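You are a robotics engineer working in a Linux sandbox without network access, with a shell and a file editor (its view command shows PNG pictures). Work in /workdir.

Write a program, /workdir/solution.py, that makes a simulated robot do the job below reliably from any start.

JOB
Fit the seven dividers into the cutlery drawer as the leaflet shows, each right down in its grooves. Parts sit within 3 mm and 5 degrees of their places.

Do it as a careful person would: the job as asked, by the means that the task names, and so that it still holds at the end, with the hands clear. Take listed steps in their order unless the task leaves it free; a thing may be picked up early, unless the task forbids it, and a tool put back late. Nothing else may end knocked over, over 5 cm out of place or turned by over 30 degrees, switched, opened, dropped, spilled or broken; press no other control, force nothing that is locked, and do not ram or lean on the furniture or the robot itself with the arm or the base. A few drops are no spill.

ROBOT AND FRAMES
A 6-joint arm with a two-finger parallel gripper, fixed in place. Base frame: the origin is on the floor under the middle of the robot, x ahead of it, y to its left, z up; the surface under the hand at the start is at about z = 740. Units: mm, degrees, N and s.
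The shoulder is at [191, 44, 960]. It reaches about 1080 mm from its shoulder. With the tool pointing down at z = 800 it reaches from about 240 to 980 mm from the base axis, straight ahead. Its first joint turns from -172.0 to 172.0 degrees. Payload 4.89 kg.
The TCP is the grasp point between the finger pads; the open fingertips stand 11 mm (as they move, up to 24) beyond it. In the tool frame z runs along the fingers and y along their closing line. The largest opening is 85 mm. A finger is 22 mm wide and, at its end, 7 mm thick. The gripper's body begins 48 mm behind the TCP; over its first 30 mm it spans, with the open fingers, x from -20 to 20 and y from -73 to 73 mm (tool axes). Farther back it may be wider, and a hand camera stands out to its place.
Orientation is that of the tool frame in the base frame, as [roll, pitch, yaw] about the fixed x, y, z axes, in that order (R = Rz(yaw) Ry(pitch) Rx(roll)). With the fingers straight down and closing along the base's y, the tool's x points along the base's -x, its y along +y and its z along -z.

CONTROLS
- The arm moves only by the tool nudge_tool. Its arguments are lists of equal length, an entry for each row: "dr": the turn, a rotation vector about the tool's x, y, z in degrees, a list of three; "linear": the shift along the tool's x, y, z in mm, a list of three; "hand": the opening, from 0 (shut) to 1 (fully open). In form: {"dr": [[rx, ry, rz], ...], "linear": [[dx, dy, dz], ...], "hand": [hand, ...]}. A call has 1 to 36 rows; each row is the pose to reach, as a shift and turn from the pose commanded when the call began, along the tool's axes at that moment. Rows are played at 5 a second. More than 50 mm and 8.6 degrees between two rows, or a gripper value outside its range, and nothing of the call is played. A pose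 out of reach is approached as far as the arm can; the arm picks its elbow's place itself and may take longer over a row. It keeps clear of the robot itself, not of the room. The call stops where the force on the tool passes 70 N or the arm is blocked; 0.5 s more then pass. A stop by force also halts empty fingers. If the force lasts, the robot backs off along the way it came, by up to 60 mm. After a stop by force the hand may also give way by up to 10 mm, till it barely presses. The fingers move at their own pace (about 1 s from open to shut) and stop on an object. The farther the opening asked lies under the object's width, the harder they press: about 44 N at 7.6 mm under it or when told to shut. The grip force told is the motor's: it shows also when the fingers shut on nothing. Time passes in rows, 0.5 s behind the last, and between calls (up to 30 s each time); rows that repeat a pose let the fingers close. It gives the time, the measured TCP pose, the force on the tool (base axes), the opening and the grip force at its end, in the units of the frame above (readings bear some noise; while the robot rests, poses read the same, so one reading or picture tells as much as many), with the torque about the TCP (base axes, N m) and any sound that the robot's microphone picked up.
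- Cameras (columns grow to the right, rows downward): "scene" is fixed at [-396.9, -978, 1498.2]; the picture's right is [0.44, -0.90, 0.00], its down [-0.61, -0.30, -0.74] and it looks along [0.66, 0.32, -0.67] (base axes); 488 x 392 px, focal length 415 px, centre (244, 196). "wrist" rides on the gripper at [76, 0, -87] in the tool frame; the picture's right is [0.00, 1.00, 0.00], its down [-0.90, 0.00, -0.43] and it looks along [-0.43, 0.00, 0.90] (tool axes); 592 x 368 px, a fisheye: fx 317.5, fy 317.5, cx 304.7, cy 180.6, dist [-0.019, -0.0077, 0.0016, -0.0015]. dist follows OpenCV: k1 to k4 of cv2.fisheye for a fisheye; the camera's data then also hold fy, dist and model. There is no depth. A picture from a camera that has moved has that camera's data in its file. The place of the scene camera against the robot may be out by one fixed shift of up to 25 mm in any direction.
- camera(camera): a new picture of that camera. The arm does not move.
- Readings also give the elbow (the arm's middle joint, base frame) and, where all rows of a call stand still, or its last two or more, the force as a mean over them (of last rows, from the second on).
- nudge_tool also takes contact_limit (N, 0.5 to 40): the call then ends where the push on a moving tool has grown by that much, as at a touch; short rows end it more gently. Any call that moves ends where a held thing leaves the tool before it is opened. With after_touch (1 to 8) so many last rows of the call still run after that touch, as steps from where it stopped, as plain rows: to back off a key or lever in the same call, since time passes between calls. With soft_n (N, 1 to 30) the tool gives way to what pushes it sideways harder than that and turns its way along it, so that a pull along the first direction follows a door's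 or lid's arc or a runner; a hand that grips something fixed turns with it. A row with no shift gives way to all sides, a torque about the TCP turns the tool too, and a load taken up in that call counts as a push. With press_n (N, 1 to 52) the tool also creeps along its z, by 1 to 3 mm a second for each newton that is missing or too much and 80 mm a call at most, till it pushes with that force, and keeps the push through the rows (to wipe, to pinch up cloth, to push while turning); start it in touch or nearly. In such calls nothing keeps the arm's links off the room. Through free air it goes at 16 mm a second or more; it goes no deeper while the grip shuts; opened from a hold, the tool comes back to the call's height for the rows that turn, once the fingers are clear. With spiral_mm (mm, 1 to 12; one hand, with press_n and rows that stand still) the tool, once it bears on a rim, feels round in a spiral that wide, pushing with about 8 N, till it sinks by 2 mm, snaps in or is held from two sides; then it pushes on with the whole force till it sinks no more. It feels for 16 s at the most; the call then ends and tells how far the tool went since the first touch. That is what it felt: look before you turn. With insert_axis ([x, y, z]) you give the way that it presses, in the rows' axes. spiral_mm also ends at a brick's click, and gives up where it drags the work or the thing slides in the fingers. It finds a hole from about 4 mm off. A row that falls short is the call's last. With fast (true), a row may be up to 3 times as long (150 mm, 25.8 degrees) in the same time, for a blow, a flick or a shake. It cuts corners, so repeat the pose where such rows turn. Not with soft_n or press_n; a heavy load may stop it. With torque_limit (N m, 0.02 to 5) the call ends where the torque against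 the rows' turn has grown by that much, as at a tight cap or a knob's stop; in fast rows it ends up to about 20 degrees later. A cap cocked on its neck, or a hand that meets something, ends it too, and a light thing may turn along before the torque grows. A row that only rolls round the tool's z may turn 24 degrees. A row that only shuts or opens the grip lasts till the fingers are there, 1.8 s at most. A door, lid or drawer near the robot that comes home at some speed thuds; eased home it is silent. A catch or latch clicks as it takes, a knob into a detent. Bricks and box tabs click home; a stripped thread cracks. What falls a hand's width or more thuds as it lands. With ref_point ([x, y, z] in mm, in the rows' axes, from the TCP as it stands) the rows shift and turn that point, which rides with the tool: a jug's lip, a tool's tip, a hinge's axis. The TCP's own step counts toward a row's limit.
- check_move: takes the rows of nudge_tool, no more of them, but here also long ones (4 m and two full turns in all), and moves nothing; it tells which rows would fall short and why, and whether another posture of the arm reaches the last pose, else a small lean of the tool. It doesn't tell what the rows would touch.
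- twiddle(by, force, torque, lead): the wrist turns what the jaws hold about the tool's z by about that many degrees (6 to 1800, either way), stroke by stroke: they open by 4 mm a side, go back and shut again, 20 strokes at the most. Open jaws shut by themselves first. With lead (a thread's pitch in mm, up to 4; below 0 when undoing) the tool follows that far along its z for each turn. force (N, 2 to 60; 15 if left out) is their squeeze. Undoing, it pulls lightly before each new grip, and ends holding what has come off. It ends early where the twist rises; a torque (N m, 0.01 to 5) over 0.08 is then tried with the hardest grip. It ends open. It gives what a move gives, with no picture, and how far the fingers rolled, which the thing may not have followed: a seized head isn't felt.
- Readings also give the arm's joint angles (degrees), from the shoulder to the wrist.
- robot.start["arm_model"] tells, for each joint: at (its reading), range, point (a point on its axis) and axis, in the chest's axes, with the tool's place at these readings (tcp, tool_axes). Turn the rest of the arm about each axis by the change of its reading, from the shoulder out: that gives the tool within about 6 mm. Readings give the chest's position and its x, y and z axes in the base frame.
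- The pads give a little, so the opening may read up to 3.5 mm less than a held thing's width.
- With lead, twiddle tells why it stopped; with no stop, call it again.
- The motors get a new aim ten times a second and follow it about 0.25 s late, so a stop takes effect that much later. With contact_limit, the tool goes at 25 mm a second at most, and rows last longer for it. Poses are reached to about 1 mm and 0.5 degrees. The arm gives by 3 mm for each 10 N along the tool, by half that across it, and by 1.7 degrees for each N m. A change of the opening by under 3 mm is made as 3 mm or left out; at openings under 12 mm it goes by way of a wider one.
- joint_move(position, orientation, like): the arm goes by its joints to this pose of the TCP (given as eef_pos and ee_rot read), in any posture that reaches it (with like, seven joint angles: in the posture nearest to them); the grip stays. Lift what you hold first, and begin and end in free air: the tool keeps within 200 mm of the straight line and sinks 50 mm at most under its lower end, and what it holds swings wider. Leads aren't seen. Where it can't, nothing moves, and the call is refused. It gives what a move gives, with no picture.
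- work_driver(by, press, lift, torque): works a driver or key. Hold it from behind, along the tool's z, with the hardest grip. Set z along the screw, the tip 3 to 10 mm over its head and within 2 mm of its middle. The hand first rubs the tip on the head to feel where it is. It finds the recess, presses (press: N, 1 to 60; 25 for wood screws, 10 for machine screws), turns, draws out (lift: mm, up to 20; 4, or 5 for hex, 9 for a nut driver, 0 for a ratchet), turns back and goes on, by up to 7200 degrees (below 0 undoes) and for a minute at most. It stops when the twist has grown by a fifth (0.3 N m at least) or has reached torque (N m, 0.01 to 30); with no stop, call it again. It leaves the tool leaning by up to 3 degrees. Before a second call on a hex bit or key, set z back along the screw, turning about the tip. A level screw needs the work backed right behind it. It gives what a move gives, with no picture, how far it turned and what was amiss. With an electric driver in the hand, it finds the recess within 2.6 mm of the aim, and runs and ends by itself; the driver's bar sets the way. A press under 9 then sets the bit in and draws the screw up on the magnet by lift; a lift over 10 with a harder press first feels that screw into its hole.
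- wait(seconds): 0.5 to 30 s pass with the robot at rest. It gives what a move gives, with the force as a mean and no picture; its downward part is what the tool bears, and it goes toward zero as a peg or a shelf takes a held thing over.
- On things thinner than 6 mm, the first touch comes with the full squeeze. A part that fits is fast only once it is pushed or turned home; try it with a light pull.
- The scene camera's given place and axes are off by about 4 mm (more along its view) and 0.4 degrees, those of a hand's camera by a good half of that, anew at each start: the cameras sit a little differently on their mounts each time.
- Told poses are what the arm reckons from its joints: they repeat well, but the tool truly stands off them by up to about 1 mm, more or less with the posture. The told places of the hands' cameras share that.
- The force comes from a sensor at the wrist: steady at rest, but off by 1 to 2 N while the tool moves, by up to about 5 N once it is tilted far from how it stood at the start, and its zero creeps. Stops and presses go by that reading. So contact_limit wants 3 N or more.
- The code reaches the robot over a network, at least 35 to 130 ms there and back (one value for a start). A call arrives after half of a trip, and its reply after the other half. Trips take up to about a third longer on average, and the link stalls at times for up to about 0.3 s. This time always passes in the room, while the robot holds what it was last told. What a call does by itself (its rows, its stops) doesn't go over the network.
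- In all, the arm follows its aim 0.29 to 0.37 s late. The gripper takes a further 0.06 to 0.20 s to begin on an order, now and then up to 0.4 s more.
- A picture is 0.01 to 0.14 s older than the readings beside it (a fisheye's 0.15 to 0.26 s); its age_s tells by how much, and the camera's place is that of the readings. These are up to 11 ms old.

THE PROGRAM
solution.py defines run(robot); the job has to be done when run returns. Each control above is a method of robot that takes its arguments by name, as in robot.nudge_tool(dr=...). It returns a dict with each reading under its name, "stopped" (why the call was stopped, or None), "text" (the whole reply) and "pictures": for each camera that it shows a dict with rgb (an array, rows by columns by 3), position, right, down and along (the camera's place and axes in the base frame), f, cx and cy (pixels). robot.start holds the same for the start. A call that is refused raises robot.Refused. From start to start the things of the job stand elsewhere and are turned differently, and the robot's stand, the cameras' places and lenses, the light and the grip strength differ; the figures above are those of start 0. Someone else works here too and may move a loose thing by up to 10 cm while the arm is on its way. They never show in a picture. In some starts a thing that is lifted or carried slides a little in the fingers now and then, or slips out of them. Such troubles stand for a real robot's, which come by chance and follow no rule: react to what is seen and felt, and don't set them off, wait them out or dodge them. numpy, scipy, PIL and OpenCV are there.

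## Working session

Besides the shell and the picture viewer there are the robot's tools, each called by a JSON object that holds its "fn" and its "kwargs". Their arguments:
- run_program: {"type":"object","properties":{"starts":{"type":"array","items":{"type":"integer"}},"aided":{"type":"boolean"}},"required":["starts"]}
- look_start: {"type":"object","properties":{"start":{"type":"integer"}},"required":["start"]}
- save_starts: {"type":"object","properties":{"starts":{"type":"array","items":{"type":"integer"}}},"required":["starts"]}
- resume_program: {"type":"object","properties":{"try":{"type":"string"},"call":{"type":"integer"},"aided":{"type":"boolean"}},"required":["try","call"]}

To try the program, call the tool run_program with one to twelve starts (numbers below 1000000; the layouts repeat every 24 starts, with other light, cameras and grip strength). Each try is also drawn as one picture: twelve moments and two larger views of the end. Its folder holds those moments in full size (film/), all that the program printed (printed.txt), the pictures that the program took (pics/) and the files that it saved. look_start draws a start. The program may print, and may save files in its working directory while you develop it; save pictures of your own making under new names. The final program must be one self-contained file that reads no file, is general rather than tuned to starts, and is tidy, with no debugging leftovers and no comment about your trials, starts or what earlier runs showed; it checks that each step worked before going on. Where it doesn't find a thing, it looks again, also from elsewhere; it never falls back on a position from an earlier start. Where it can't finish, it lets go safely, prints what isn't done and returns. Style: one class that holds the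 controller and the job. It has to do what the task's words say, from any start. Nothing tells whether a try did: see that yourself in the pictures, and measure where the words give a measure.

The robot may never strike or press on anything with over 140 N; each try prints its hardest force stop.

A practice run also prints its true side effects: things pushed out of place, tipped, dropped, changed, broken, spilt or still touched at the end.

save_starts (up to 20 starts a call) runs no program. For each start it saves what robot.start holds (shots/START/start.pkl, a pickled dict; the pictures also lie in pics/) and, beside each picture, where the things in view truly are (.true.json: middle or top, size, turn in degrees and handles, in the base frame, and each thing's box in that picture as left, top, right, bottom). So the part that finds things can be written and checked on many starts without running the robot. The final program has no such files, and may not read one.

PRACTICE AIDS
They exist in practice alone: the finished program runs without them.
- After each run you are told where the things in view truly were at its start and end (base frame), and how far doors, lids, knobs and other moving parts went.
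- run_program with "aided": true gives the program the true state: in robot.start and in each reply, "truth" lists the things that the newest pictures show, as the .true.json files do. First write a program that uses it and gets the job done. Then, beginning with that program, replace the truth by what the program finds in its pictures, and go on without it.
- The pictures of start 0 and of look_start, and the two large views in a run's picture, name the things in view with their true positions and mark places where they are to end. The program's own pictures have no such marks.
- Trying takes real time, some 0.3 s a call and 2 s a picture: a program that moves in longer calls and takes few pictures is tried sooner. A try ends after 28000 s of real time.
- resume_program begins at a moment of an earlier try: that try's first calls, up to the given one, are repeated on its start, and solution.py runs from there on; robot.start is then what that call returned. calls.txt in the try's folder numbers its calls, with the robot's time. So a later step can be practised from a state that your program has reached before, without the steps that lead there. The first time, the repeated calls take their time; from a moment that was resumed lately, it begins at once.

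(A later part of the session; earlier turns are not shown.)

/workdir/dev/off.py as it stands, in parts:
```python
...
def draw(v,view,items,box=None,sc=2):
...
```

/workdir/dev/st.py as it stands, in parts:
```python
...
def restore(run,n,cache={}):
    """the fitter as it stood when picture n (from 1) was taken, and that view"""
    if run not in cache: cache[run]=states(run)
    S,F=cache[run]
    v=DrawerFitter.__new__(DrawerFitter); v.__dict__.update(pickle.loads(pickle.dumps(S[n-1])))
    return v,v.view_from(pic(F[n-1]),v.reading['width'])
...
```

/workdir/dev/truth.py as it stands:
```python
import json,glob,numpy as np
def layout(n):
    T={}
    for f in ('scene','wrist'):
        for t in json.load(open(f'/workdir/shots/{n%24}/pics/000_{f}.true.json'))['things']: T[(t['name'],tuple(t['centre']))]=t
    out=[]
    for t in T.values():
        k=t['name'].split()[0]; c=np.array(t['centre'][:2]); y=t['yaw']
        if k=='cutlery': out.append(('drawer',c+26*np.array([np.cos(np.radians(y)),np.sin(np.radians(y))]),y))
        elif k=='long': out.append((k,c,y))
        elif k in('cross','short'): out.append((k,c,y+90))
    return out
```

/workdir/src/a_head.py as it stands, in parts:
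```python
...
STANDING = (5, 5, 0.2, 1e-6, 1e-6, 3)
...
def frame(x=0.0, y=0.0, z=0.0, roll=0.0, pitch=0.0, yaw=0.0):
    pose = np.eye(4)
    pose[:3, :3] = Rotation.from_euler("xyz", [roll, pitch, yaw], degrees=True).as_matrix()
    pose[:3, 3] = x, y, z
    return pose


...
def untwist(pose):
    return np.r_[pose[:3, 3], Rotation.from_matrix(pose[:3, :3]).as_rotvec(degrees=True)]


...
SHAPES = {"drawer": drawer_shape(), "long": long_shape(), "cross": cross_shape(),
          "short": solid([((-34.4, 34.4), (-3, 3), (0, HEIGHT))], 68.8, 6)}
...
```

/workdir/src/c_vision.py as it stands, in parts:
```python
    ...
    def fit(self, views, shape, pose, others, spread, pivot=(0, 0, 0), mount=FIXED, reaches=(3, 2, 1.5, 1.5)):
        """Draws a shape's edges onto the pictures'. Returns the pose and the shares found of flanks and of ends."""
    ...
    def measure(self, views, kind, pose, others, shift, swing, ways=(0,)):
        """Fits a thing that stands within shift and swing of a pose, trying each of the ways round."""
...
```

```bash
cd /workdir && sed -n 1,420p src/d_job.py
```

```text
    # Finding things

    def others(self, with_held=None, apart_from=None):
        """What may hide other things: the seated dividers, and the held one in the given view."""
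        things = [(SHAPES[kind], self.drawer @ place) for kind, place in self.seated if place is not apart_from]
        return things + ([(SHAPES[self.held.kind], with_held.tool @ self.held.pose)] if with_held else [])

    def standing(self):
        """All dividers whose places are known."""
        return self.others() + [(SHAPES[kind], pose) for kind, pose in self.loose]

    def survey(self):
        """Looks over the bench, each time from other places, for the drawer and the loose dividers."""
        scene = self.robot.start["pictures"]["scene"]
        middle = np.array(scene["position"])
        middle += np.array(scene["along"]) * (TABLE - middle[2]) / scene["along"][2]
        widen, shift = 1 + 0.15 * (self.surveys % 5), (0, 50, -50)[self.surveys % 3]
        self.surveys += 1
        self.hand = OPEN
        views = []
        for radius, turn in ((500, 40), (500, 15), (500, -10), (600, -30), (790, -33), (790, -15), (700, 30)):
            bearing = heading(middle - ARM_BASE) + turn * widen
            self.travel(within_reach(unpolar(radius + shift, bearing, SURVEY_HEIGHT, 180, 0, bearing + 180)))
            views.append(self.look())
        if self.wood is None:
            self.cast = np.median([view.tint[::8, ::8] for view in views], axis=(0, 1, 2))
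        self.loose = []
        drawers = self.candidates(views, self.plan(views, "drawer", middle, 5, (RIM,)), "drawer", 1, [])
        if not drawers:
            return False
        close = [self.look_at(apply(drawers[0], [0, 0, RIM]), *view) for view in
                 ((300, 140, 15), (250, 70, 0), (240, 0, 20), (330, 0, 0), (250, -70, 20), (300, -140, 0))]
        if not self.calibrate(close, drawers[0]):
            return False
        self.views = views + close
        plan = self.plan(self.views, "divider", middle, 3, (24, 36, 48))
        for kind in ("long", "cross", "short"):
            taken = [(SHAPES["drawer"], self.drawer)] + [(SHAPES[k], pose) for k, pose in self.loose]
            found = self.candidates(views, plan, kind, self.missing(kind), taken)
            # One that stands where the hand last let go may stand awry; it is left for a closer look.
            found = [pose for pose in found if self.released_at is None or
                     (abs(apply(inv(pose), self.released_at)[:2]) > [SHAPES[kind].length / 2, 22]).any()]
            self.loose += [(kind, pose) for pose in sorted(found, key=lambda pose: polar(pose)[0])]
        return True

    def missing(self, kind):
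        """How many dividers of a kind are neither seated nor known to stand ready."""
        return sum(step[0] == kind for step in STEPS) - sum(part[0] == kind for part in self.seated + self.loose)

    def locate(self, kind, point):
        """The pose, in any attitude, of a divider near a point, if one is seen there."""
        self.hand = OPEN
        views = [self.look_at(point, 300, *view) for view in
                 ((150, 0), (90, -20), (35, -15), (0, 15), (-35, -15), (-90, -20))]
        drawer, share = self.measure(views, "drawer", self.drawer, self.others(), 15, 3)
        LOG("  drawer", round(share, 2), np.round(untwist(inv(self.drawer) @ drawer), 1))  # DEV
        if share < 0.55:
            return None
        self.drawer = drawer
        shape, pivot, fits = SHAPES[kind], np.array([0, 0, HEIGHT / 2]), []
        others = self.standing() + [(SHAPES["drawer"], self.drawer)]
        middle, score = self.stray(views, kind, point, shape.length / 2 + 40, 3)
        swing = span(300 / shape.length, 3)
        pose = self.search(views, shape, middle @ frame(*-pivot), others, pivot, flanks=1,
                           y=span(6, 9), z=span(6, 9), roll=span(16, 9), pitch=swing, yaw=swing)
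        pose, _ = self.fit(views, shape, pose, others, FALLEN, pivot)
        for roll, yaw in product((0, 180), repeat=2):
            way = pose @ frame(*pivot, roll=roll, yaw=yaw) @ frame(*-pivot)
            way = self.search(views, shape, way, others, flanks=0, x=span(15, 41))
            fits.append(self.fit(views, shape, way, others, FALLEN, pivot, reaches=(2, 1.5, 1.5)))
        pose, shares = max(fits, key=lambda fit: fit[1].sum() + 0.02 * fit[0][2, 2])
        LOG("  located", kind, round(score, 2), np.round([f[1] for f in fits], 2).tolist(), np.round(apply(pose, pivot), 1), np.round(angles(pose), 1), "coarse", np.round(middle[:3, 3]), np.round(angles(middle)))  # DEV
        return pose if score > 0.2 and shares[0] > 0.5 else None

    def calibrate(self, views, guess):
        """Finds, from views all round the drawer, its pose, its colour and how the camera sits on the hand."""
        shape, known, fits = SHAPES["drawer"], self.mount_error, []
        for way, depth in product(WAYS["drawer"], (0, -7, 7)):
            self.mount_error = frame(z=depth)
            pose = frame(*guess[:2, 3], TABLE, yaw=heading(guess[:, 0]) + way)
            others = [(SHAPES[kind], pose @ place) for kind, place in self.seated]
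            pose = self.search(views, shape, pose, others, x=span(15, 21), y=span(15, 21), yaw=span(2, 9))
            pose, _ = self.fit(views, shape, pose, others, ON_TABLE, mount=MOUNT, reaches=(7, 5, 3, 2, 1.5, 1.5))
            shares = [self.fit([view], shape, pose, others, FIXED, reaches=(1.5,))[1].mean() for view in views]
            fits.append((shares, pose, self.mount_error))
        shares, pose, mount_error = max(fits, key=lambda fit: sum(fit[0]))
        LOG("calibrated", np.round(untwist(mount_error), 2), np.round(pose[:3, 3], 1), np.round(shares, 2))  # DEV
        if np.mean(shares) < 0.65:
            self.mount_error = known
            return False
        self.drawer, self.mount_error = pose, mount_error
        if self.wood is None:
            floor = apply(pose, list(product(span(100, 9), span(40, 9), [FLOOR])))[None]
            self.wood = np.median([sample(view.tint, project(view.lens, apply(inv(view.told), floor)))[..., 0]
                                   for view in views[2:4]])
        return True

    def check_drawer(self, view):
        """Measures the drawer anew. Returns whether it is still where it was."""
        pose, share = self.measure([view], "drawer", self.drawer, self.others(view), 6, 1.5)
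        change = untwist(inv(self.drawer) @ pose)
        LOG("  drawer moved", np.round(change, 2))  # DEV
        if share < 0.6 or norm(change[:2]) > 4 or abs(change[5]) > 1:
            return False
        self.drawer = pose
        return True

    def check_held(self, spread, view, **steps):
        """Measures how the divider lies in the fingers, which may be off by these steps. Returns if it was seen."""
        shape, pivot = SHAPES[self.held.kind], apply(inv(self.held.pose), [0, 0, 17])
        pose = self.search([view], shape, view.tool @ self.held.pose, [], pivot, doubt=0.03, **steps)
        pose, (flanks, ends) = self.fit([view], shape, pose, [], spread, pivot, reaches=(1.5, 1.5))
        LOG("  held", *np.round([flanks, ends], 2), np.round(untwist(inv(frame(*pivot)) @ inv(view.tool @ self.held.pose) @ pose @ frame(*pivot)), 2), self.reading["width"])  # DEV
        if flanks < 0.35 or ends < 0.25:
            return False
        self.held.pose = inv(view.tool) @ pose
        return True

    def follow_held(self, view, touched=False):
        """A divider may slide down and droop in the fingers; one that has touched something may have swung."""
        swing = 12 if touched else SHAPES[self.held.kind].length / 60
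        return self.holds() and self.check_held(IN_HAND, view, x=span(1.5, 7) if touched else span(0.6, 3),
                                                y=span(0.8, 5), z=np.arange(-26, 13, 0.5),
                                                pitch=span(swing, 2 * int(2 * swing) + 3))

    def trim_mount(self):
        """The pads centre the divider between them, so any offset that the camera sees comes of its own lean."""
        offset, far = apply(self.held.pose, [0, 0, HEIGHT])[1], 250
        lean = twist(np.array([0, 0, 0, -np.degrees(offset / far), 0, 0]), (0, 0, far))
        self.mount_error = inv(self.told_mount) @ lean @ self.told_mount @ self.mount_error
        self.held.pose = frame(y=-offset) @ self.held.pose

    def inspect(self, views, kind, place):
        """How far the top of the divider at a place stands off where it belongs, if one is seen there."""
        self.drawer, _ = self.fit(views, SHAPES["drawer"], self.drawer, self.others(), STANDING)
        shape, pose = SHAPES[kind], self.drawer @ place
        others = self.others(apart_from=place) + [(SHAPES["drawer"], self.drawer)]
        found = self.search(views, shape, pose, others, flanks=0.7, doubt=0.03, y=span(1, 5), z=np.arange(-1, 42, 0.5))
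        found, shares = self.fit(views, shape, found, others, IN_DRAWER)
        tops = np.array([[-shape.length / 2, 0, HEIGHT], [shape.length / 2, 0, HEIGHT]])
        off = apply(inv(pose) @ found, tops) - tops
        LOG("  check", np.round(shares, 2), np.round(off.ravel(), 1))  # DEV
        return abs(off).max() if shares[0] > 0.65 else None

    # Handling a divider

    def places(self, kind, place):
        """The poses in which a divider sits at its place; those that are alike at both ends have two."""
        return [self.drawer @ place @ frame(yaw=way) for way in ((0,) if kind == "long" else (0, 180))]

    def choose_grip(self, kind, pose, place):
        """The tool's pose in the divider's frame: upright and near the middle as far as the arm's reach allows."""
        best = None
        for (rank, along), way, lean in product(enumerate(GRIP_POINTS[kind]), (0, 180), (0, -8, -15, -22, -29)):
            grip = frame(along, 0, GRIP_HEIGHT, roll=180, yaw=way) @ frame(pitch=lean)
            if kind == "cross" and (along > 0) != (way == 0):
                continue
            ends = [[raised(part @ grip, rise) for rise in (0, 75)] for part in [pose] + self.places(kind, place)]
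            fine = [all(map(reachable, end)) for end in ends]
            cost = rank // 2 - lean / 3 + abs(posture(ends[0][0])[2]) / 200
            if fine[0] and any(fine[1:]) and (best is None or cost < best[0]):
                best = cost, grip

    def holds(self):
        return self.held is not None and -3.5 < self.reading["width"] - SHAPES[self.held.kind].thickness < 2

    def approach(self, kind, pose, place):
        """Goes above a standing divider and measures it from there. Returns its pose and the grip, if it is there."""
        self.hand = AJAR
        others = [(SHAPES[other], where) for other, where in self.loose]
        for _ in range(3):
            grip = self.choose_grip(kind, pose, place)
            if grip is None or not self.travel(raised(pose @ grip, 75)):
                break
            seen, share = self.measure([self.look()], kind, pose, others, 8, 1 + 300 / SHAPES[kind].length, WAYS[kind])
            LOG("  pick", kind, np.round(untwist(inv(pose) @ seen), 1), "grip", np.round(grip[0, 3]), np.round(polar(pose @ grip)))  # DEV
            if share < 0.6:
                break
            if seen[:, 0] @ pose[:, 0] > 0:
                return seen, grip
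            pose = seen
        return None, None

    def take(self, kind, pose, grip):
        """Takes a divider by its faces and lifts it. Returns whether it is in the hand and still held deeply."""
        if not (self.move(raised(pose @ grip, 45), rest=0) and self.move(pose @ grip, step=8, contact_limit=12)):
            return False
        self.grip(SHUT)
        # The pads square the divider up between them; along them it stays where it stood.
        x, _, z, _, pitch, _ = untwist(inv(pose @ grip) @ self.tool())
        self.held = SimpleNamespace(kind=kind, pose=inv(grip @ frame(x, 0, z, pitch=pitch)), home=pose)
        if not self.holds():
            return False
        self.check_held(GRIPPED, self.look(), x=span(4, 33), y=span(3, 25))
        start = self.aim
        lifted = self.move(raised(start, 20), step=7, rest=0) and self.move(raised(start, 75), step=25)
        if not (lifted and self.follow_held(self.look())):
            return False
        self.trim_mount()
        return inv(self.held.pose)[2, 3] < GRIP_HEIGHT + 8

    def tool_for(self, place):
        """The tool's pose that seats the held divider."""
        poses = [pose @ inv(self.held.pose) for pose in self.places(self.held.kind, place)]
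        return min(poses, key=lambda pose: (not reachable(at_height(pose, CARRY_HEIGHT)),
                                            abs(posture(pose)[2] - posture(self.aim)[2])))

    def near_side(self):
        """The sign of the drawer's y on the robot's side of it."""
        return np.sign(apply(inv(self.drawer), ARM_BASE)[1])

    def carry(self, goal):
        """Brings the held divider above a pose of the tool, keeping over the table and short of the leaflet."""
        start, goal = (within_reach(at_height(pose, CARRY_HEIGHT)) for pose in (self.aim, goal))
        away = -self.near_side() * self.drawer[:3, 1]
        ends = apply(self.held.pose, np.outer(span(SHAPES[self.held.kind].length / 2, 2), [1, 0, 0]))
        stops = []
        for pose in [start] + path(start, goal, 30, 6.5):
            too_far = max(0, ((apply(pose, ends) - self.drawer[:3, 3]) @ away).max() - 175)
            stops.append(within_reach(frame(*-too_far * away) @ pose))
        return self.move(start, *stops, goal, step=40)

    def line_up(self, place, touched):
        """Comes down to just above the grooves, measuring divider and drawer in the same pictures."""
        view = self.look()
        if not (self.follow_held(view, touched) and self.check_drawer(view)):
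            return False
        seat = self.tool_for(place)
        if not self.move(at_height(seat, self.aim[2, 3]), raised(seat, RIM - FLOOR + 8), step=20):
            return False
        view = self.look()
        return self.follow_held(view) and self.check_drawer(view)

    def lower(self, place, aside):
        """Lets the divider down its grooves, giving way sideways and circling where it catches.

        One that catches step after step has an end on the rim and is turning in the fingers, so that is given up.
        """
        seat, tare, catches = self.tool_for(place), self.force(), 0
        shift = aside * (seat @ self.held.pose)[:3, 1]
        if not self.move(frame(*shift) @ raised(seat, 51), step=3):
            return False
        # The arm stops in steps of a millimetre; this takes the nearest one.
        shift[:2] += np.round(((self.aim - self.tool()) @ self.held.pose)[:2, 3])
        for rise in (49, 47, 45, 43, 41, 38, 32, 26, 23, 20, 14):
            for radius in (0, 1.0, 1.8, 2.6):
                pose = frame(*shift) @ raised(seat, rise)
                circle = [frame(radius * np.cos(a), radius * np.sin(a)) @ pose for a in np.arange(9) * np.pi / 4]
                if not (self.play(circle + [pose] * 4) if radius else self.move(pose, step=3, rest=4)):
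                    return False
                push = self.force() - tare
                LOG("    ", rise, radius, "F", np.round(self.drawer[:3, :3].T @ push, 1), "T", np.round(self.drawer[:3, :3].T @ self.reading["ft_torque"], 2), "at", np.round((inv(self.drawer) @ self.tool() @ self.held.pose)[:3, 3] - place[:3, 3], 1))  # DEV
                if norm(push[:2]) > 0.9:
                    shift[:2] += np.clip(0.3 * push[:2], -0.8, 0.8)
                if push[2] < (1.2 if rise > 35 else 2.5):
                    break
            catches = catches + 1 if radius else 0
            if catches > 5 or push[2] > 8:
                return False
        for rise in (8, 4, 2, 0, -1.5, -3, -4.5, -6, -8, -10):
            if not self.move(frame(*shift) @ raised(seat, rise), step=3):
                return False
            if (self.force() - tare)[2] > 6:
                break
        LOG("  seated", round(self.tool()[2, 3] - seat[2, 3], 1), np.round(self.force() - tare, 1), np.round(shift, 1))  # DEV
        return True

    def insert(self, place):
        """Seats the held divider, lifting it clear to begin anew where it catches."""
        if not self.carry(self.tool_for(place)):
            return False
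        above = self.aim
        for aside in (0, 1.5, -1.5):
            if self.line_up(place, touched=aside != 0) and self.lower(place, aside):
                return True
            LOG("INSERT FAILED")  # DEV
            if not self.holds():
                break
            self.move(at_height(self.aim, above[2, 3]), above, step=8)
        return False

    def put_back(self):
        """Stands the divider in the hand, if there is one, where it came from, and lets go."""
        if self.holds():
            LOG("PUT BACK")  # DEV
            home = self.held.home @ inv(self.held.pose)
            if norm((home - self.aim)[:2, 3]) > 30:
                self.carry(home)
            if self.move(at_height(home, self.aim[2, 3]), raised(home, 45), step=20):
                self.move(raised(home, -8), step=4, contact_limit=5)
        self.let_go()

    def let_go(self):
        self.grip(AJAR)
        self.held, self.released_at = None, self.aim[:3, 3]
        self.move(raised(self.aim, 35), step=12, rest=0)

    def settle(self, kind, place):
        """Looks from both sides whether a divider is right down at its place, and presses on it if it stands high."""
        grip = self.choose_grip(kind, self.drawer @ place, place)
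        for _ in range(0 if grip is None else 3):
            self.hand, views = AJAR, []
            for side in (-70, 70):
                self.travel(within_reach(raised(self.drawer @ place @ grip, 100) @ frame(y=side)))
                views.append(self.look())
            off = self.inspect(views, kind, place)
            if off is None or off < 2.7:
                return off is not None
            LOG("PRESS")  # DEV
            self.hand = SHUT
            if self.move(raised(self.drawer @ place @ grip, 75)):
                self.move(raised(self.drawer @ place @ grip, 20), step=4, contact_limit=15)
        return False

    # Standing up a fallen divider

    def perch(self):
        """A spot on the drawer's front or back where the level hand can stand a divider, and the way to its free end.

        The hand points along the spot's y, and back along the arm, which keeps the wrist up off the table.
        """
        near = self.near_side()
        for (x, y, z), way in product(((-211, 117, PANEL), (196, 106, RIM)), (1, -1)):
            spot = self.drawer @ frame(x, y * near, z, yaw=90 * way)
            tool = spot @ frame(28 * near * way, 0, HEIGHT / 2, roll=-90)
            if posture(tool)[3] > 0.45 and reachable(tool) and reachable(at_height(tool, CARRY_HEIGHT)):
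                return spot, near * way
        return None, None

    def obstacles(self):
        return self.standing() + [(SHAPES["drawer"], self.drawer), (HANDLE, self.drawer)]

    def pinches(self, kind, flat, grips, goal):
        """Ways to take a fallen divider by its edges and bring it to a goal, those with most room first.

        Each has a cost, the tool's pose with the fingertips at the upper face, the opening, and the frame to carry.
        """
        shape, ways = SHAPES[kind], []
        around = np.vstack([apply(pose, other.points) for other, pose in self.obstacles()])
        roll, pitch, yaw = angles(flat)
        carried = frame(*flat[:3, 3], np.clip((roll + 45) % 90 - 45, -12, 12), pitch, yaw)
        for (x, y, turn), way in product(grips, (0, 180)):
            tool = carried @ frame(x, y, pitch=np.clip(pitch, -20, 20) - pitch) @ frame(roll=180, yaw=turn + way)
            edges = [span(shape.length / 2, 2), [y]] if turn else [[x], span(HEIGHT / 2, 2)]
            corners = apply(inv(tool) @ flat, list(product(*edges, span(shape.thickness / 2, 2))))
            opening = np.ptp(corners[:, 1]) + 8
            tool = tool @ frame(z=min(10, corners[1::2, 2].max()) - fingertip(opening))
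            hand = np.vstack([gripper_boxes(opening), HAND_CAMERA])
            in_way = hidden(apply(inv(tool @ frame(z=5)), around), np.array([0, 0, 1e5]), hand).sum()
            if all(map(reachable, (tool, tool @ frame(z=-60), goal @ inv(carried) @ tool))):
                cost = in_way + np.hypot(x, y) / 30 + turn / 30 + abs(posture(tool)[2]) / 200
                ways.append((cost, tool, opening, carried))
        LOG("  pinches", np.round(sorted(way[0] for way in ways), 1)[:8])  # DEV
        return sorted(ways, key=lambda way: way[0])

    def pinch(self, tool, opening):
        """Feels its way down beside a fallen divider, and grips it if the fingertips get past its upper face."""
        self.hand = opening / 85
        if not self.travel(tool @ frame(z=-70)):
            return False
        if self.move(tool @ frame(z=-8), step=5, rest=0, contact_limit=5):
            self.move(tool @ frame(z=14), step=2, contact_limit=4)
        depth = (inv(tool) @ self.tool())[2, 3]
        LOG("  pinch depth", round(depth, 1), self.force())  # DEV
        if depth > 1:
            self.grip(SHUT)
            LOG("  pinched", self.reading["width"], round(opening), round((inv(tool) @ self.tool())[2, 3], 1), self.force())  # DEV
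            if self.reading["width"] > 2:
                return True
            self.grip(opening / 85)
        self.move(tool @ frame(z=-70), step=12)
        return False

    def shift(self, kind, carried, goal):
        """Brings a pinched divider to a goal, or back where it lay if that fails, and sets it down by touch."""
        self.held = SimpleNamespace(kind=kind, pose=inv(self.tool()) @ carried)
        end, gripped = goal @ inv(self.held.pose), self.aim
        arrived = self.move(raised(gripped, 50), step=5, contact_limit=8) and self.carry(end)
        if self.reading["width"] > 2:
            end = end if arrived else gripped
            if not arrived or self.move(raised(end, 40), step=20):
                self.move(raised(end, -8), step=2.5, contact_limit=4)
        LOG("  set down", arrived, np.round(untwist(inv(end) @ self.tool()), 1), self.reading["width"])  # DEV
        self.grip(np.clip(self.reading["width"] + 10, 58, 85) / 85)
        self.held, self.released_at = None, self.aim[:3, 3]
        self.move(self.aim @ frame(z=-45), step=9)
        return arrived

    def slide(self, kind, flat, grips, goal):
        """Sets the shut fingertips on a divider that leaves them no room and draws it to where there is more."""
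        shape, ways = SHAPES[kind], []
        face = apply(flat, list(product(span(shape.length / 2 - 2, 9), span(HEIGHT / 2 - 2, 2), [shape.thickness / 2])))
        tool = min((frame(*face.mean(0) + [0, 0, fingertip(0)], 180, 0, heading(flat[:, 1]) + way) for way in (0, 180)),
                   key=lambda tool: (not reachable(tool), abs(posture(tool)[2])))
        for step in ((70, 0), (-70, 0), (0, 30), (0, -30)):
            way = frame(*flat[:2, :2] @ step)
            before, after = (abs((inv(self.drawer) @ pose)[1, 3]) for pose in (flat, way @ flat))
            blocked = any(hidden(apply(inv(pose), face), apply(inv(pose) @ way, face), other.boxes).any()
                          for other, pose in self.obstacles())
            if reachable(tool) and reachable(way @ tool) and after < max(before + 10, 125) and not blocked:
                ways += [(pinch[0], way) for pinch in self.pinches(kind, way @ flat, grips, goal)[:1]]
        self.hand = SHUT
        if not (ways and self.travel(raised(tool, 70))):
            return None
        # Something unseen may block the best way, so each try takes another.
        _, way = sorted(ways, key=lambda way: way[0])[self.slides % len(ways)]
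        self.slides += 1
        LOG("  slide", np.round(self.drawer[:3, :3].T @ way[:3, 3]), np.round([w[0] for w in ways], 1))  # DEV
        self.move(raised(tool, -4), step=2.5, contact_limit=3)
        LOG("  slide from", np.round(untwist(inv(tool) @ self.tool()), 1), self.force())  # DEV
        self.move(way @ raised(self.aim, -1), step=4, contact_limit=6)
        LOG("  slide to", np.round(untwist(inv(tool) @ self.tool()), 1), self.force())  # DEV
        point = apply(self.aim, [0, 0, fingertip(0)])
        self.move(raised(self.aim, 60), step=12)
        return point

    def turn_up(self, kind, pose):
        """Lays a fallen divider on the perch or, if it lies there, stands it up. Returns where it has been put."""
        shape, (spot, out) = SHAPES[kind], self.perch()
```

```bash
cd /workdir && sed -n 421,900p src/d_job.py
```

```text
        if spot is None or pose[2, 2] < -0.7:
            return None
        # The divider's middle, with z out of its upper face and y towards its top edge.
        flat = pose @ frame(z=HEIGHT / 2, roll=90, yaw=180 * (pose[2, 1] > 0))
        goal = spot @ frame(-47 * out, 0, shape.thickness / 2)
        grips = [(x, 0, 0) for x in span(min(shape.length / 2 - 12, 100), 9)]
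        if norm(untwist(inv(goal) @ flat)) < 25:
            goal, grips = spot @ frame(z=HEIGHT / 2, roll=90), [(28 * out, 0, 0)]
        elif kind == "short" and abs(angles(flat)[1]) < 10:
            grips += [(0, y, 90) for y in span(12, 3)]
        for _, tool, opening, carried in self.pinches(kind, flat, grips, goal)[:3]:
            if self.pinch(tool, opening):
                return goal[:3, 3] if self.shift(kind, carried, goal) else None
        return self.slide(kind, flat, grips, goal)

    def recover(self, kind):
        """Finds a divider that has got out of the hand and gets it upright. Returns whether it then stands ready."""
        score = 0
        if self.released_at is not None:
            middle, score = self.stray(self.views, kind, self.released_at, SHAPES[kind].length / 2 + 170, 5)
        if score < 0.15:
            middle, score = self.stray(self.views, kind, self.drawer[:3, 3], 600, 7)
        point = middle[:3, 3]
        LOG("RECOVER", kind, round(score, 2), np.round(point), np.round(apply(inv(self.drawer), point)))  # DEV
        for _ in range(5):
            pose = self.locate(kind, point) if point is not None and polar(frame(*point))[0] > 350 else None
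            if pose is None:
                break
            if abs(angles(pose)[0]) < 15 and abs(angles(pose)[1]) < 25:
                self.loose.insert(0, (kind, pose))
                return True
            point = self.turn_up(kind, pose)
        return False

    # The job

    def fetch(self, kind, place):
        """Takes the next divider of that kind in hand, and takes it anew if it slips as it is lifted."""
        _, pose = self.loose.pop([part[0] for part in self.loose].index(kind))
        for _ in range(3):
            pose, grip = self.approach(kind, pose, place)
            if pose is None:
                break
            if self.take(kind, pose, grip):
                return True
            LOG("TAKE FAILED", self.held is not None, self.holds())  # DEV
            self.put_back()
        return False

    def fit_divider(self, kind, place):
        """Fetches a divider and seats it. Wherever a step fails, it looks round and begins anew."""
        for _ in range(ATTEMPTS):
            if not self.missing(kind) or self.recover(kind):
                if self.fetch(kind, place) and self.insert(place):
                    self.let_go()
                    if self.settle(kind, place):
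                        return True
                else:
                    self.put_back()
            LOG("AGAIN")  # DEV
            if self.survey() and self.settle(kind, place):
                return True
        return False

    def run(self):
        if any(self.survey() for _ in range(4)):
            for kind, place in STEPS:
                LOG("=====", kind, place[:2, 3], self.reading["clock"])  # DEV
                if not self.fit_divider(kind, place):
                    break
                self.seated.append((kind, place))
            LOG("===== final check", self.reading["clock"])  # DEV
            self.seated = [step for step in self.seated if self.settle(*step)]
        else:
            print("The drawer was not found.")
        self.hand = OPEN
        self.travel(within_reach(at_height(self.aim, SURVEY_HEIGHT)))
        for number, (kind, place) in enumerate(STEPS, 1):
            if not any(place is done for _, done in self.seated):
                print(f"Not done: divider {number}, a {kind} one, is not seen right down in its grooves.")


def run(robot):
    DrawerFitter(robot).run()


def LOG(*words):  # DEV
    with open("log.txt", "a") as file:  # DEV
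        print(*words, file=file)  # DEV


def DUMP(self, reply):  # DEV
    import pickle, copy  # DEV
    self.count = getattr(self, "count", 0) + 1  # DEV
    LOG("  pic", self.count)  # DEV
    state = {k: copy.deepcopy(v) for k, v in vars(self).items() if k not in ("robot", "reading", "views")}  # DEV
    state["reading"] = {k: v for k, v in self.reading.items() if k != "pictures"}  # DEV
    state["truth"] = reply.get("truth")  # DEV
    with open("states.pkl", "ab") as file:  # DEV
        pickle.dump(state, file)  # DEV
```

```bash
cd /workdir && cat dev/st.py dev/off.py dev/t34.py dev/dropper.py dev/rec4.py; ls runs | tail -12; python3 dev/rec4.py 032 | cut -c1-200 | head -120
```

```text
from off import *
import pickle
def states(run):
    f=open('/workdir/runs/%s/states.pkl'%run,'rb'); out=[]
    while True:
        try: out.append(pickle.load(f))
        except EOFError: break
    files=sorted(glob.glob('/workdir/runs/%s/pics/*_wrist.png'%run),key=lambda f:int(f.split('/')[-1].split('_')[0]))[1:]
    return out,files
def restore(run,n,cache={}):
    """the fitter as it stood when picture n (from 1) was taken, and that view"""
    if run not in cache: cache[run]=states(run)
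    S,F=cache[run]
    v=DrawerFitter.__new__(DrawerFitter); v.__dict__.update(pickle.loads(pickle.dumps(S[n-1])))
    return v,v.view_from(pic(F[n-1]),v.reading['width'])
def items(v,view):
    it=[(SHAPES['drawer'],v.drawer)]+v.others(view if v.held else None)
    return it
import sys,glob,json,time; sys.path.insert(0,'/workdir/dev')
import numpy as np, cv2
from truth import layout
sys.path.insert(0,'/workdir'); import solution; from solution import *
solution.LOG=lambda *a:None
def pic(f):
    c=json.load(open(f[:-4]+'.json')); c['rgb']=cv2.imread(f)[:,:,::-1].copy(); return c
def mk():
    solution.DUMP=lambda *a:None
    v=DrawerFitter.__new__(DrawerFitter); v.mount_error=np.eye(4); v.seated=[]; v.held=None; v.cast=np.zeros(2)
    m=np.eye(4); a=np.array([-0.4286,0,0.9035]); r=np.array([0,1.,0]); m[:3,:3]=np.c_[r,np.cross(a,r),a]; m[:3,3]=[76,0,-86.6]; v.told_mount=m
    return v
def draw(v,view,items,box=None,sc=2):
    im=cv2.resize(view.lens["rgb"][:,:,::-1].copy(),None,fx=sc,fy=sc,interpolation=cv2.INTER_CUBIC)
    cam=view.told@v.mount_error
    for i,(shape,pose) in enumerate(items):
        seen=np.ones(len(shape.points),bool)
        for b,w in [(view.fingers,view.tool)]+[(s.boxes,p) for s,p in items]:
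            seen[seen]=~hidden(apply(inv(w)@pose,shape.skin[seen]),apply(inv(w),cam[:3,3]),b)
        for u in project(view.lens,apply(inv(cam)@pose,shape.points[seen])):
            cv2.circle(im,tuple(int(round(x)) for x in (u+.5)*sc-.5),1,[(0,0,255),(0,255,0),(255,255,0),(255,0,255)][i%4],-1)
    if box: im=im[box[1]*sc:box[3]*sc,box[0]*sc:box[2]*sc]
    return im
np.set_printoptions(suppress=True,precision=2,linewidth=170)
from st import *
ims=[]
for a in sys.argv[1:]:
    run,ks=a.split(':')
    for k in ks.split(','): ims.append(restore(run,int(k))[1].lens['rgb'][:,:,::-1])
ims=[cv2.resize(i,None,fx=.72,fy=.72,interpolation=cv2.INTER_AREA) for i in ims]
while len(ims)%3: ims.append(ims[0]*0)
cv2.imwrite('/tmp/a.png',np.vstack([np.hstack(ims[i:i+3]) for i in range(0,len(ims),3)]))


class Dropper(DrawerFitter):  # DEV
    """drops each divider once, at a random moment of the carry"""
    def insert(self, place):
        n = len(self.seated)
        if n in getattr(self, "dropped", ()) or n not in DROPS:
            return super().insert(place)
        self.dropped = getattr(self, "dropped", ()) + (n,)
        rng = np.random.default_rng(int(abs(self.drawer[0, 3]) * 1000) + n + 5)
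        rows = []
        real = self.play
        self.play = lambda poses, **o: rows.extend(poses) or True
        self.carry(self.tool_for(place))
        del self.play
        k = rng.integers(3, max(4, min(12, len(rows) - 3)))
        LOG("DROP at", k, "of", len(rows))
        self.play(rows[:k - 2]) if k > 2 else None
        rest = rows[k - 2:k + 2]
        r = np.round([untwist(inv(self.aim) @ pose) for pose in rest], 1)
        self.reading = self.robot.nudge_tool(dr=r[:, 3:].tolist(), linear=r[:, :3].tolist(), hand=[0, 0.16, 0.16, 0.16][-len(r):])
        self.aim = self.tool()
        self.grip(0.16)
        return False

    def look(self):
        self.take_bearings()
        reply = self.robot.camera(camera="wrist")
        DUMP(self, reply)
        self.truth = reply.get("truth")
        return self.view_from(reply["pictures"]["wrist"], self.reading["width"])

    def locate(self, kind, point):
        pose = super().locate(kind, point)
        things = [t for t in (self.truth or []) if t["name"].startswith(kind)]
        if things:
            t = min(things, key=lambda t: norm(np.array(t["centre"]) - point))
            LOG("  truth", t["centre"], t["yaw"], t["tilt"], t["foot_top_z"], "in drawer frame", np.round(apply(inv(self.drawer), t["centre"])))
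        return pose


DROPS = (1, 2, 3, 4, 5, 6)
ATTEMPTS = 4


def run(robot):
    Dropper(robot).run()
import sys,glob,re
for f in sorted(glob.glob('/workdir/runs/%s_start*/log.txt'%sys.argv[1])):
    o=f.split('/')[-2][4:]+':'
    for l in open(f):
        w=l.split(); V=re.findall(r'\[([^\]]*)\]',l)
        if l.startswith('====='): o+='\n  '+w[1]
        elif l.startswith('DROP'): o+=' drop%s/%s'%(w[2],w[4])
        elif l.startswith('RECOVER'): o+=' R(%s)'%','.join(x.rstrip('.') for x in V[-1].split())
        elif l.startswith('  located'): a=re.findall(r'\[([^\[\]]*)\]',l.split('coarse')[0])[-1].split(); o+=' @%.0f/%.0f'%(float(a[0]),float(a[1]))
        elif l.startswith('  pinch depth'): o+=' d%.0f'%float(w[2])
        elif l.startswith('  pinched'): o+='G%.0f'%float(w[1])
        elif l.startswith('  set down'): o+=' set' if w[2]=='True' else ' setfail'
        elif l.startswith('  slide to'): o+='>(%s)'%','.join(V[0].split()[:3])
        elif l.startswith('  slide ['): o+=' slide(%s)'%','.join(x.rstrip('.') for x in V[0].split()[:2])
        elif l.startswith('  seated'): o+=' IN'
        elif l.startswith('TAKE'): o+=' takefail'
        elif l.startswith('INSERT'): o+=' insfail'
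        elif l.startswith('PRESS'): o+=' press'
        elif 'left the tool' in l: o+=' left'
        elif l.startswith('STOP None'): o+=' reach'
    print(o)
025_start146
025_start147
026_start139
027_start139
028_start139
029_start140
030_start140
031_start139
032_start12
032_start19
032_start23
032_start5
start12:
  long IN
  long drop9/21 R(232,4,55) @102/10 d14G46 set @90/0 d14G46 set @0/-0 IN
  cross drop11/22 insfail IN R(71,6,66) @179/-1 R(70,6,66) @1/0
  final
start19:
  long IN
  long drop11/22 R(144,-21,80) @-0/-0 IN
  cross drop4/20 R(346,-40,13) @-91/5 d7G46 set @90/-0 d13G46 set @-0/0 IN
  short drop8/20 IN
  short drop11/20 R(-149,69,42) @-88/-51 d-16 d-17 d-21 R(-149,69,42) @-88/-53 d-17 d-17 d-13 R(-148,69,42) @90/-51 d-16 d-15 d-12
  final
start23:
  long IN
  long drop11/21 R(153,14,80) @0/-0 IN
  cross drop9/23 R(365,-31,2) @-94/1 d7G46 set @90/0 d14G46 set @0/-0 IN
  short drop6/17 R(-299,9,13) @90/-0 d7G69 set @-90/0 d14G46 set @-0/-0 R(-204,-110,120) @-0/0 R(-211,-117,119) @-0/0
  final
start5:
  long insfail IN
  long drop9/20 R(213,-26,60) @105/10 d10G46 set @90/0 d14G46 left setfail R(-206,-68,102) @90/0 d14G46 set @1/-0 IN
  cross drop4/20 IN
  short drop9/15 R(-153,65,38) @-90/43 d-5 d-5 d-1 slide(30,-0)>(-29.2,-0.1,-2.1) @-90/45 d1 d0 d-4 slide(30,0)>(-29.3,0.7,-1.2) @-90/47 d3G46 set @-90/-0 d14G46 set @90/-0 d14G46 set R(-210,-69,97) @
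  final
```

```bash
cd /workdir && grep -n -A14 'located short' runs/032_start23/log.txt | grep -v '  off' | cut -c1-220 | tail -60; echo ------; grep -v '  off' runs/032_start5/log.txt | grep -v '^     ' | cut -c1-220 | tail -70
```

```text
420:  located short 0.78 [[0.92, 0.85], [0.92, 0.85], [0.92, 0.85], [0.92, 0.85]] [ 465.2 -315.8  742.6] [ 89.8  -0.4 -63.7] coarse [ 466. -316.  743.] [ 92.   0. 116.]
421-  truth [465.0, -316.0, 743.0] 26.0 90 [740.0, 746.0] in drawer frame [-295.    9.    3.]
422-  pinches [ 3.9 11.5 14.8 24.4 24.6 26.8 27.2 30.4]
423-STOP stopped in row 11: the force on the tool changed by as much as was asked; the commanded pose now lies on the row's line, as far along as the tool got  77.3 | grasp_force: 0.3 | joint angles: [-51.5, 28.4, 0.0, 1
424-  pinch depth 7.2 [ 1.2 -0.5  2.2]
425-  pinched 69.1 77 4.1 [1.43 0.92 7.06]
426-STOP stopped in row 19: the force on the tool changed by as much as was asked; the commanded pose now lies on the row's line, as far along as the tool got : 69.1 | grasp_force: 41.7 | joint angles: [-67.5, 6.6, 0.0, 
427-  set down True [-0.4  0.9  0.1  0.2  0.3  0.2] 69.1
429-  pic 119
431-  pic 120
433-  pic 121
--
442:  located short 0.85 [[0.88, 0.79], [0.88, 0.79], [0.88, 0.79], [0.88, 0.79]] [ 350.9 -324.4  838. ] [-90.    0.4 -42. ] coarse [ 351. -325.  838.] [ 91.   0. 138.]
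443-  truth [350.0, -325.0, 838.0] 47.0 90 [835.0, 841.0] in drawer frame [-211.  -71.   98.]
444-  pinches [1.1 1.7]
445-  pinch depth 14.2 [ 0.77 -0.75  1.14]
446-  pinched 46.1 54 13.9 [ 0.77 -0.73  1.29]
447-STOP stopped in row 18: the force on the tool changed by as much as was asked; the commanded pose now lies on the row's line, as far along as the tool got : 45.6 | grasp_force: 42.0 | joint angles: [-98.5, 37.0, 0.0,
448-  set down True [ 0.3  0.9 -0.3 -0.2  0.  -0. ] 45.6
450-  pic 125
452-  pic 126
454-  pic 127
456-  pic 128
--
463:  located short 0.52 [[0.93, 0.84], [0.93, 0.84], [0.93, 0.84], [0.93, 0.84]] [ 315.7 -293.4  857.8] [-3.000e-01 -1.000e-01  1.377e+02] coarse [ 315. -292.  859.] [  0.  -0. -42.]
464-  truth [315.0, -294.0, 858.0] 48.0 0 [835.0, 881.0] in drawer frame [-211. -117.  118.]
466-  pic 131
467-  measure short [0.52]
468-  pick short [-3.2 -5.5 -0.   0.  -0.  -0.5] grip 0.0 [389. -49. 878. 180.  -0. 138.]
469-AGAIN
471-  pic 132
473-  pic 133
475-  pic 134
477-  pic 135
--
525:  located short 0.51 [[0.9, 0.86], [0.9, 0.85], [0.9, 0.85], [0.9, 0.86]] [ 315.7 -293.4  857.6] [ -0.4   0.3 137.8] coarse [ 315. -294.  858.] [ -0.   0. 138.]
526-  truth [315.0, -294.0, 858.0] 48.0 0 [835.0, 881.0] in drawer frame [-211. -118.  118.]
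528-  pic 153
529-  measure short [0.4]
530-  pick short [-2.6 -5.1 -0.   0.  -0.   0.5] grip 0.0 [389. -49. 878. 180.   0. 138.]
531-AGAIN
533-  pic 154
535-  pic 155
537-  pic 156
539-  pic 157
--
587:  located short 0.53 [[0.89, 0.84], [0.89, 0.84], [0.89, 0.84], [0.89, 0.84]] [ 315.7 -293.3  857.7] [ -0.4   0.3 137.7] coarse [ 316. -293.  858.] [  0.  -1. -41.]
588-  truth [315.0, -294.0, 858.0] 48.0 0 [835.0, 881.0] in drawer frame [-211. -117.  118.]
590-  pic 175
591-  measure short [0.45]
592-  pick short [-10.6  -5.7  -0.   -0.    0.   -0.1] grip 0.0 [389. -49. 878. 180.   0. 138.]
593-AGAIN
595-  pic 176
597-  pic 177
599-  pic 178
601-  pic 179
------
  candidate short 0.72 [ 717. -457.] 124
  pic 215
  pic 216
  check [0.41 0.47] [-0.7  0.6 16.6 -0.7  0.6 17.3]
RECOVER short 0.65 [ 521. -537.  805.] [-129.   68.   65.]
  pic 217
  pic 218
  pic 219
  pic 220
  pic 221
  pic 222
  measure drawer [0.91]
  drawer 0.91 [ 0.  -0.  -0.3 -0.  -0.  -0. ]
  located short 0.59 [[0.89, 0.95], [0.89, 0.95], [0.89, 0.95], [0.89, 0.95]] [ 520.5 -536.1  804.2] [  1.1  34.5 -38.7] coarse [ 519. -535.  806.] [  0. -37. 140.]
  truth [521.0, -536.0, 805.0] -129.0 146 [766.0, 843.0] in drawer frame [-131.   68.   65.]
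  pinches [0.7 0.8 1.4 1.5 1.6 2.2 3.3 4. ]
STOP stopped in row 13: the force on the tool changed by as much as was asked; the commanded pose now lies on the row's line, as far along as the tool got : 14.1 | grasp_force: 0.1 | joint angles: [-58.6, 47.9, 0.0, 67.1
  pinch depth 10.3 [ 0.8  0.4 -0.6]
  pinched 6.1 14 10.3 [ 0.69  0.62 -0.78]
STOP stopped in row 10: the force on the tool changed by as much as was asked; the commanded pose now lies on the row's line, as far along as the tool got : 6.1 | grasp_force: 28.5 | joint angles: [-55.2, 28.1, 0.0, 95.0
  set down True [ -5.   -0.  -19.6   0.1   0.    0.1] 6.1
  pic 223
  pic 224
  pic 225
  pic 226
  pic 227
  pic 228
  measure drawer [0.91]
  drawer 0.91 [ 0.5 -0.1 -0.2  0.  -0.  -0. ]
  located short 0.46 [[0.96, 0.87], [0.96, 0.87], [0.96, 0.87], [0.96, 0.87]] [ 466.2 -386.6  857.9] [  0.7  -0.2 -40.2] coarse [ 466. -388.  858.] [  0.  -0. -40.]
  truth [467.0, -386.0, 858.0] 50.0 179 [835.0, 881.0] in drawer frame [-211.  -70.  119.]
  pic 229
  measure short [0.51]
  pick short [-0.2  6.   0.   0.  -0.   0.1] grip 0.0 [561. -44. 878. 179.   0. 140.]
AGAIN
  pic 230
  pic 231
  pic 232
  pic 233
  pic 234
  pic 235
  pic 236
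  measure drawer [0.68 0.91]
  candidate drawer 0.73 [ 385. -593.] -130
  pic 237
  pic 238
  pic 239
  pic 240
  pic 241
  pic 242
calibrated [ 1.    1.89  3.9  -0.12  0.12 -0.27] [ 385.1 -593.1  740. ] [0.88 0.91 0.92 0.94 0.92 0.89]
  measure short [0.9]
  candidate short 0.76 [ 761. -427.] 124
  measure short [0.84]
  candidate short 0.74 [ 700. -335.] 124
  measure short [0.84]
  candidate short 0.73 [ 717. -457.] 124
  pic 243
  pic 244
  check [0.14 0.67] [ 0.   0.2 15.7  0.   0.2 16. ]
===== final check 1944.0
  pic 245
  pic 246
  check [0.91 0.84] [ 0.5 -0.  -0.1  0.5 -0.5  1.2]
  pic 247
  pic 248
  check [0.93 0.85] [ 0.   0.7  0.3  0.  -0.2 -0.2]
  pic 249
  pic 250
  check [0.91 0.62] [ 0.6 -0.4  0.7  0.6 -0.4 -0.3]
```

```bash
cd /workdir/dev && cat > t40.py <<'E'
from st import *
ims=[]
for run,n,p in (('032_start23',131,frame(315.7,-293.4,857.8,-.3,-.1,137.7)),('032_start5',229,frame(466.2,-386.6,857.9,.7,-.2,-40.2))):
    v,view=restore(run,n); p=p@frame(z=-23)
    a=draw(v,view,[(SHAPES['short'],p)],box=(180,60,430,330),sc=3)
    b=draw(v,view,[],box=(180,60,430,330),sc=3)
    ims.append(np.hstack([a,b]))
    for sh in (8,4,2):
        s,share=v.measure([view],'short',p,[],sh,1+300/68.8 if sh==8 else 1.5)
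        print(run,sh,untwist(inv(p)@s),share)
    s,share=v.fit([view],SHAPES['short'],p,[],STANDING); print(untwist(inv(p)@s),share)
cv2.imwrite('/tmp/a.png',cv2.resize(np.vstack(ims),None,fx=.7,fy=.7,interpolation=cv2.INTER_AREA))
E
python3 t40.py
```

```text
032_start23 8 [-3.03 -5.56 -0.    0.   -0.   -0.5 ] 0.4850863422291994
032_start23 4 [ 0.24 -0.    0.    0.    0.   -0.57] 0.9461538461538461
032_start23 2 [ 0.24 -0.    0.    0.    0.   -0.57] 0.9461538461538461
[ 0.23 -0.    0.    0.    0.   -0.57] [0.97 0.92]
032_start5 8 [-0.18  5.98  0.    0.   -0.    0.06] 0.510989010989011
032_start5 4 [-0.18  0.25 -0.01  0.   -0.    0.05] 0.7494802494802495
032_start5 2 [-0.17  0.26 -0.01  0.   -0.    0.06] 0.735966735966736
[-0.19  0.24 -0.01  0.   -0.    0.03] [0.76 0.77]
```

View /tmp/a.png

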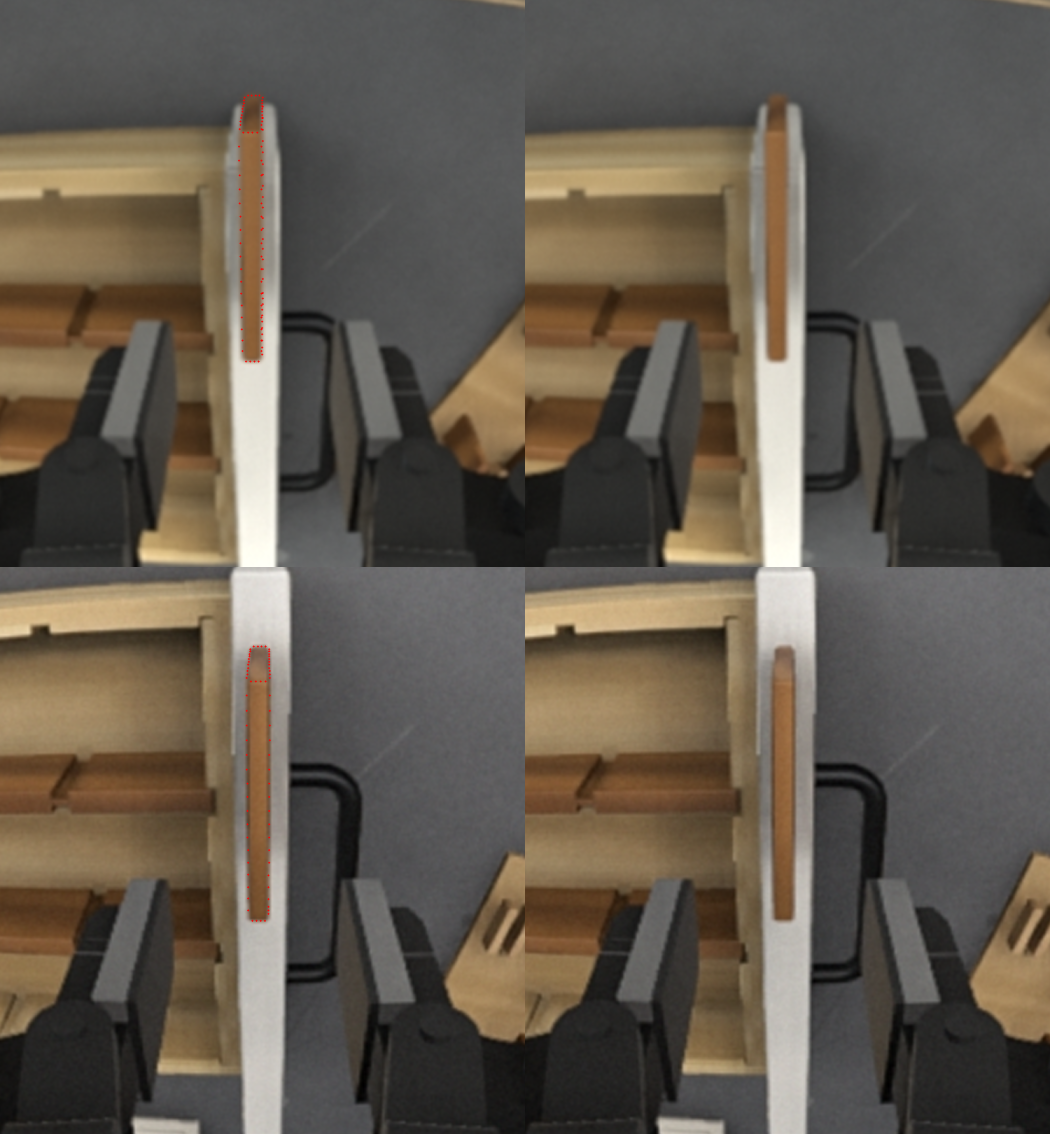

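```bash
cd /workdir && python3 - <<'E'
import glob,re,numpy as np
se=[];ca=[];pk=[]
for f in sorted(glob.glob('runs/02[015]_start*/log.txt')):
    L=open(f).read().split('\n')
    for i,l in enumerate(L):
        w=l.split()
        if l.startswith('  seated'): se.append((float(w[1]),f[5:17]))
        if l.startswith('  candidate') and w[1]!='drawer':
            ca.append((max(map(float,re.findall(r'\[([^\]]*)\]',L[i-1])[0].split())),w[1],f[5:17]))
        if l.startswith('  pick'):
            pk.append((max(map(float,re.findall(r'\[([^\]]*)\]',L[i-1])[0].split())),w[1],f[5:17]))
print(len(se),sorted(se)[:4],sorted(se)[-12:])
print(len(ca),sorted(ca)[:25])
print(len(pk),sorted(pk)[:15])
E
grep -n -B3 -A3 'candidate cross' runs/032_start12/log.txt | grep -v '  off' | cut -c1-200
```

```text
232 [(-3.5, '020_start119'), (-3.3, '020_start120'), (-3.0, '025_start141'), (-1.1, '020_start115')] [(1.2, '025_start144'), (1.2, '025_start144'), (1.4, '021_start133'), (1.7, '021_start135'), (1.7, '025_start140'), (2.0, '025_start137'), (3.7, '020_start119'), (4.9, '025_start144'), (5.0, '020_start114'), (5.6, '025_start136'), (14.1, '021_start132'), (14.3, '020_start120')]
328 [(0.36, 'cross', '021_start129'), (0.38, 'cross', '021_start129'), (0.39, 'cross', '021_start129'), (0.4, 'cross', '021_start129'), (0.42, 'cross', '021_start129'), (0.43, 'cross', '021_start129'), (0.46, 'cross', '025_start139'), (0.49, 'cross', '025_start139'), (0.51, 'cross', '025_start139'), (0.53, 'cross', '025_start139'), (0.54, 'short', '020_start120'), (0.54, 'short', '025_start144'), (0.55, 'cross', '025_start139'), (0.58, 'cross', '020_start120'), (0.59, 'long', '025_start142'), (0.6, 'long', '025_start142'), (0.6, 'short', '021_start135'), (0.61, 'cross', '021_start135'), (0.62, 'short', '020_start116'),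 (0.62, 'short', '020_start120'), (0.63, 'cross', '025_start139'), (0.63, 'short', '025_start142'), (0.64, 'short', '020_start116'), (0.64, 'short', '021_start135'), (0.64, 'short', '025_start147')]
259 [(0.2, 'cross', '021_start129'), (0.3, 'cross', '021_start129'), (0.37, 'cross', '021_start129'), (0.44, 'cross', '025_start139'), (0.49, 'cross', '021_start129'), (0.5, 'cross', '021_start129'), (0.56, 'cross', '025_start139'), (0.57, 'short', '025_start146'), (0.61, 'short', '020_start120'), (0.65, 'cross', '025_start139'), (0.66, 'cross', '025_start137'), (0.7, 'short', '025_start144'), (0.71, 'short', '025_start137'), (0.72, 'long', '021_start131'), (0.72, 'short', '021_start130')]
32-  measure long [0.71 0.82]
33-  candidate long 0.67 [ 132. -785.] -49
34-  measure cross [0.87]
35:  candidate cross 0.69 [ -23. -794.] 130
36-  measure short [0.89]
37-  candidate short 0.83 [ 671. -273.] 159
38-  measure short [0.78]
--
123-  pic 36
124-calibrated [ 2.91  2.85 -1.95  0.03  0.16 -0.29] [ 366.2 -546.6  740. ] [0.84 0.91 0.88 0.86 0.85 0.9 ]
125-  measure cross [0.79]
126:  candidate cross 0.66 [ -22. -794.] 130
127-  measure short [0.6]
128-  candidate short 0.82 [ 568. -234.] 160
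129-  measure short [0.69]
--
276-  pic 79
277-calibrated [ 2.86  2.68 -2.06  0.01  0.19 -0.41] [ 366.1 -546.5  740. ] [0.91 0.91 0.81 0.96 0.92 0.94]
278-  measure cross [0.61]
279:  candidate cross 0.6 [ 172. -712.] 130
280-  measure short [0.57]
281-  candidate short 0.81 [ 669. -272.] 159
282-  measure short [0.56]
```

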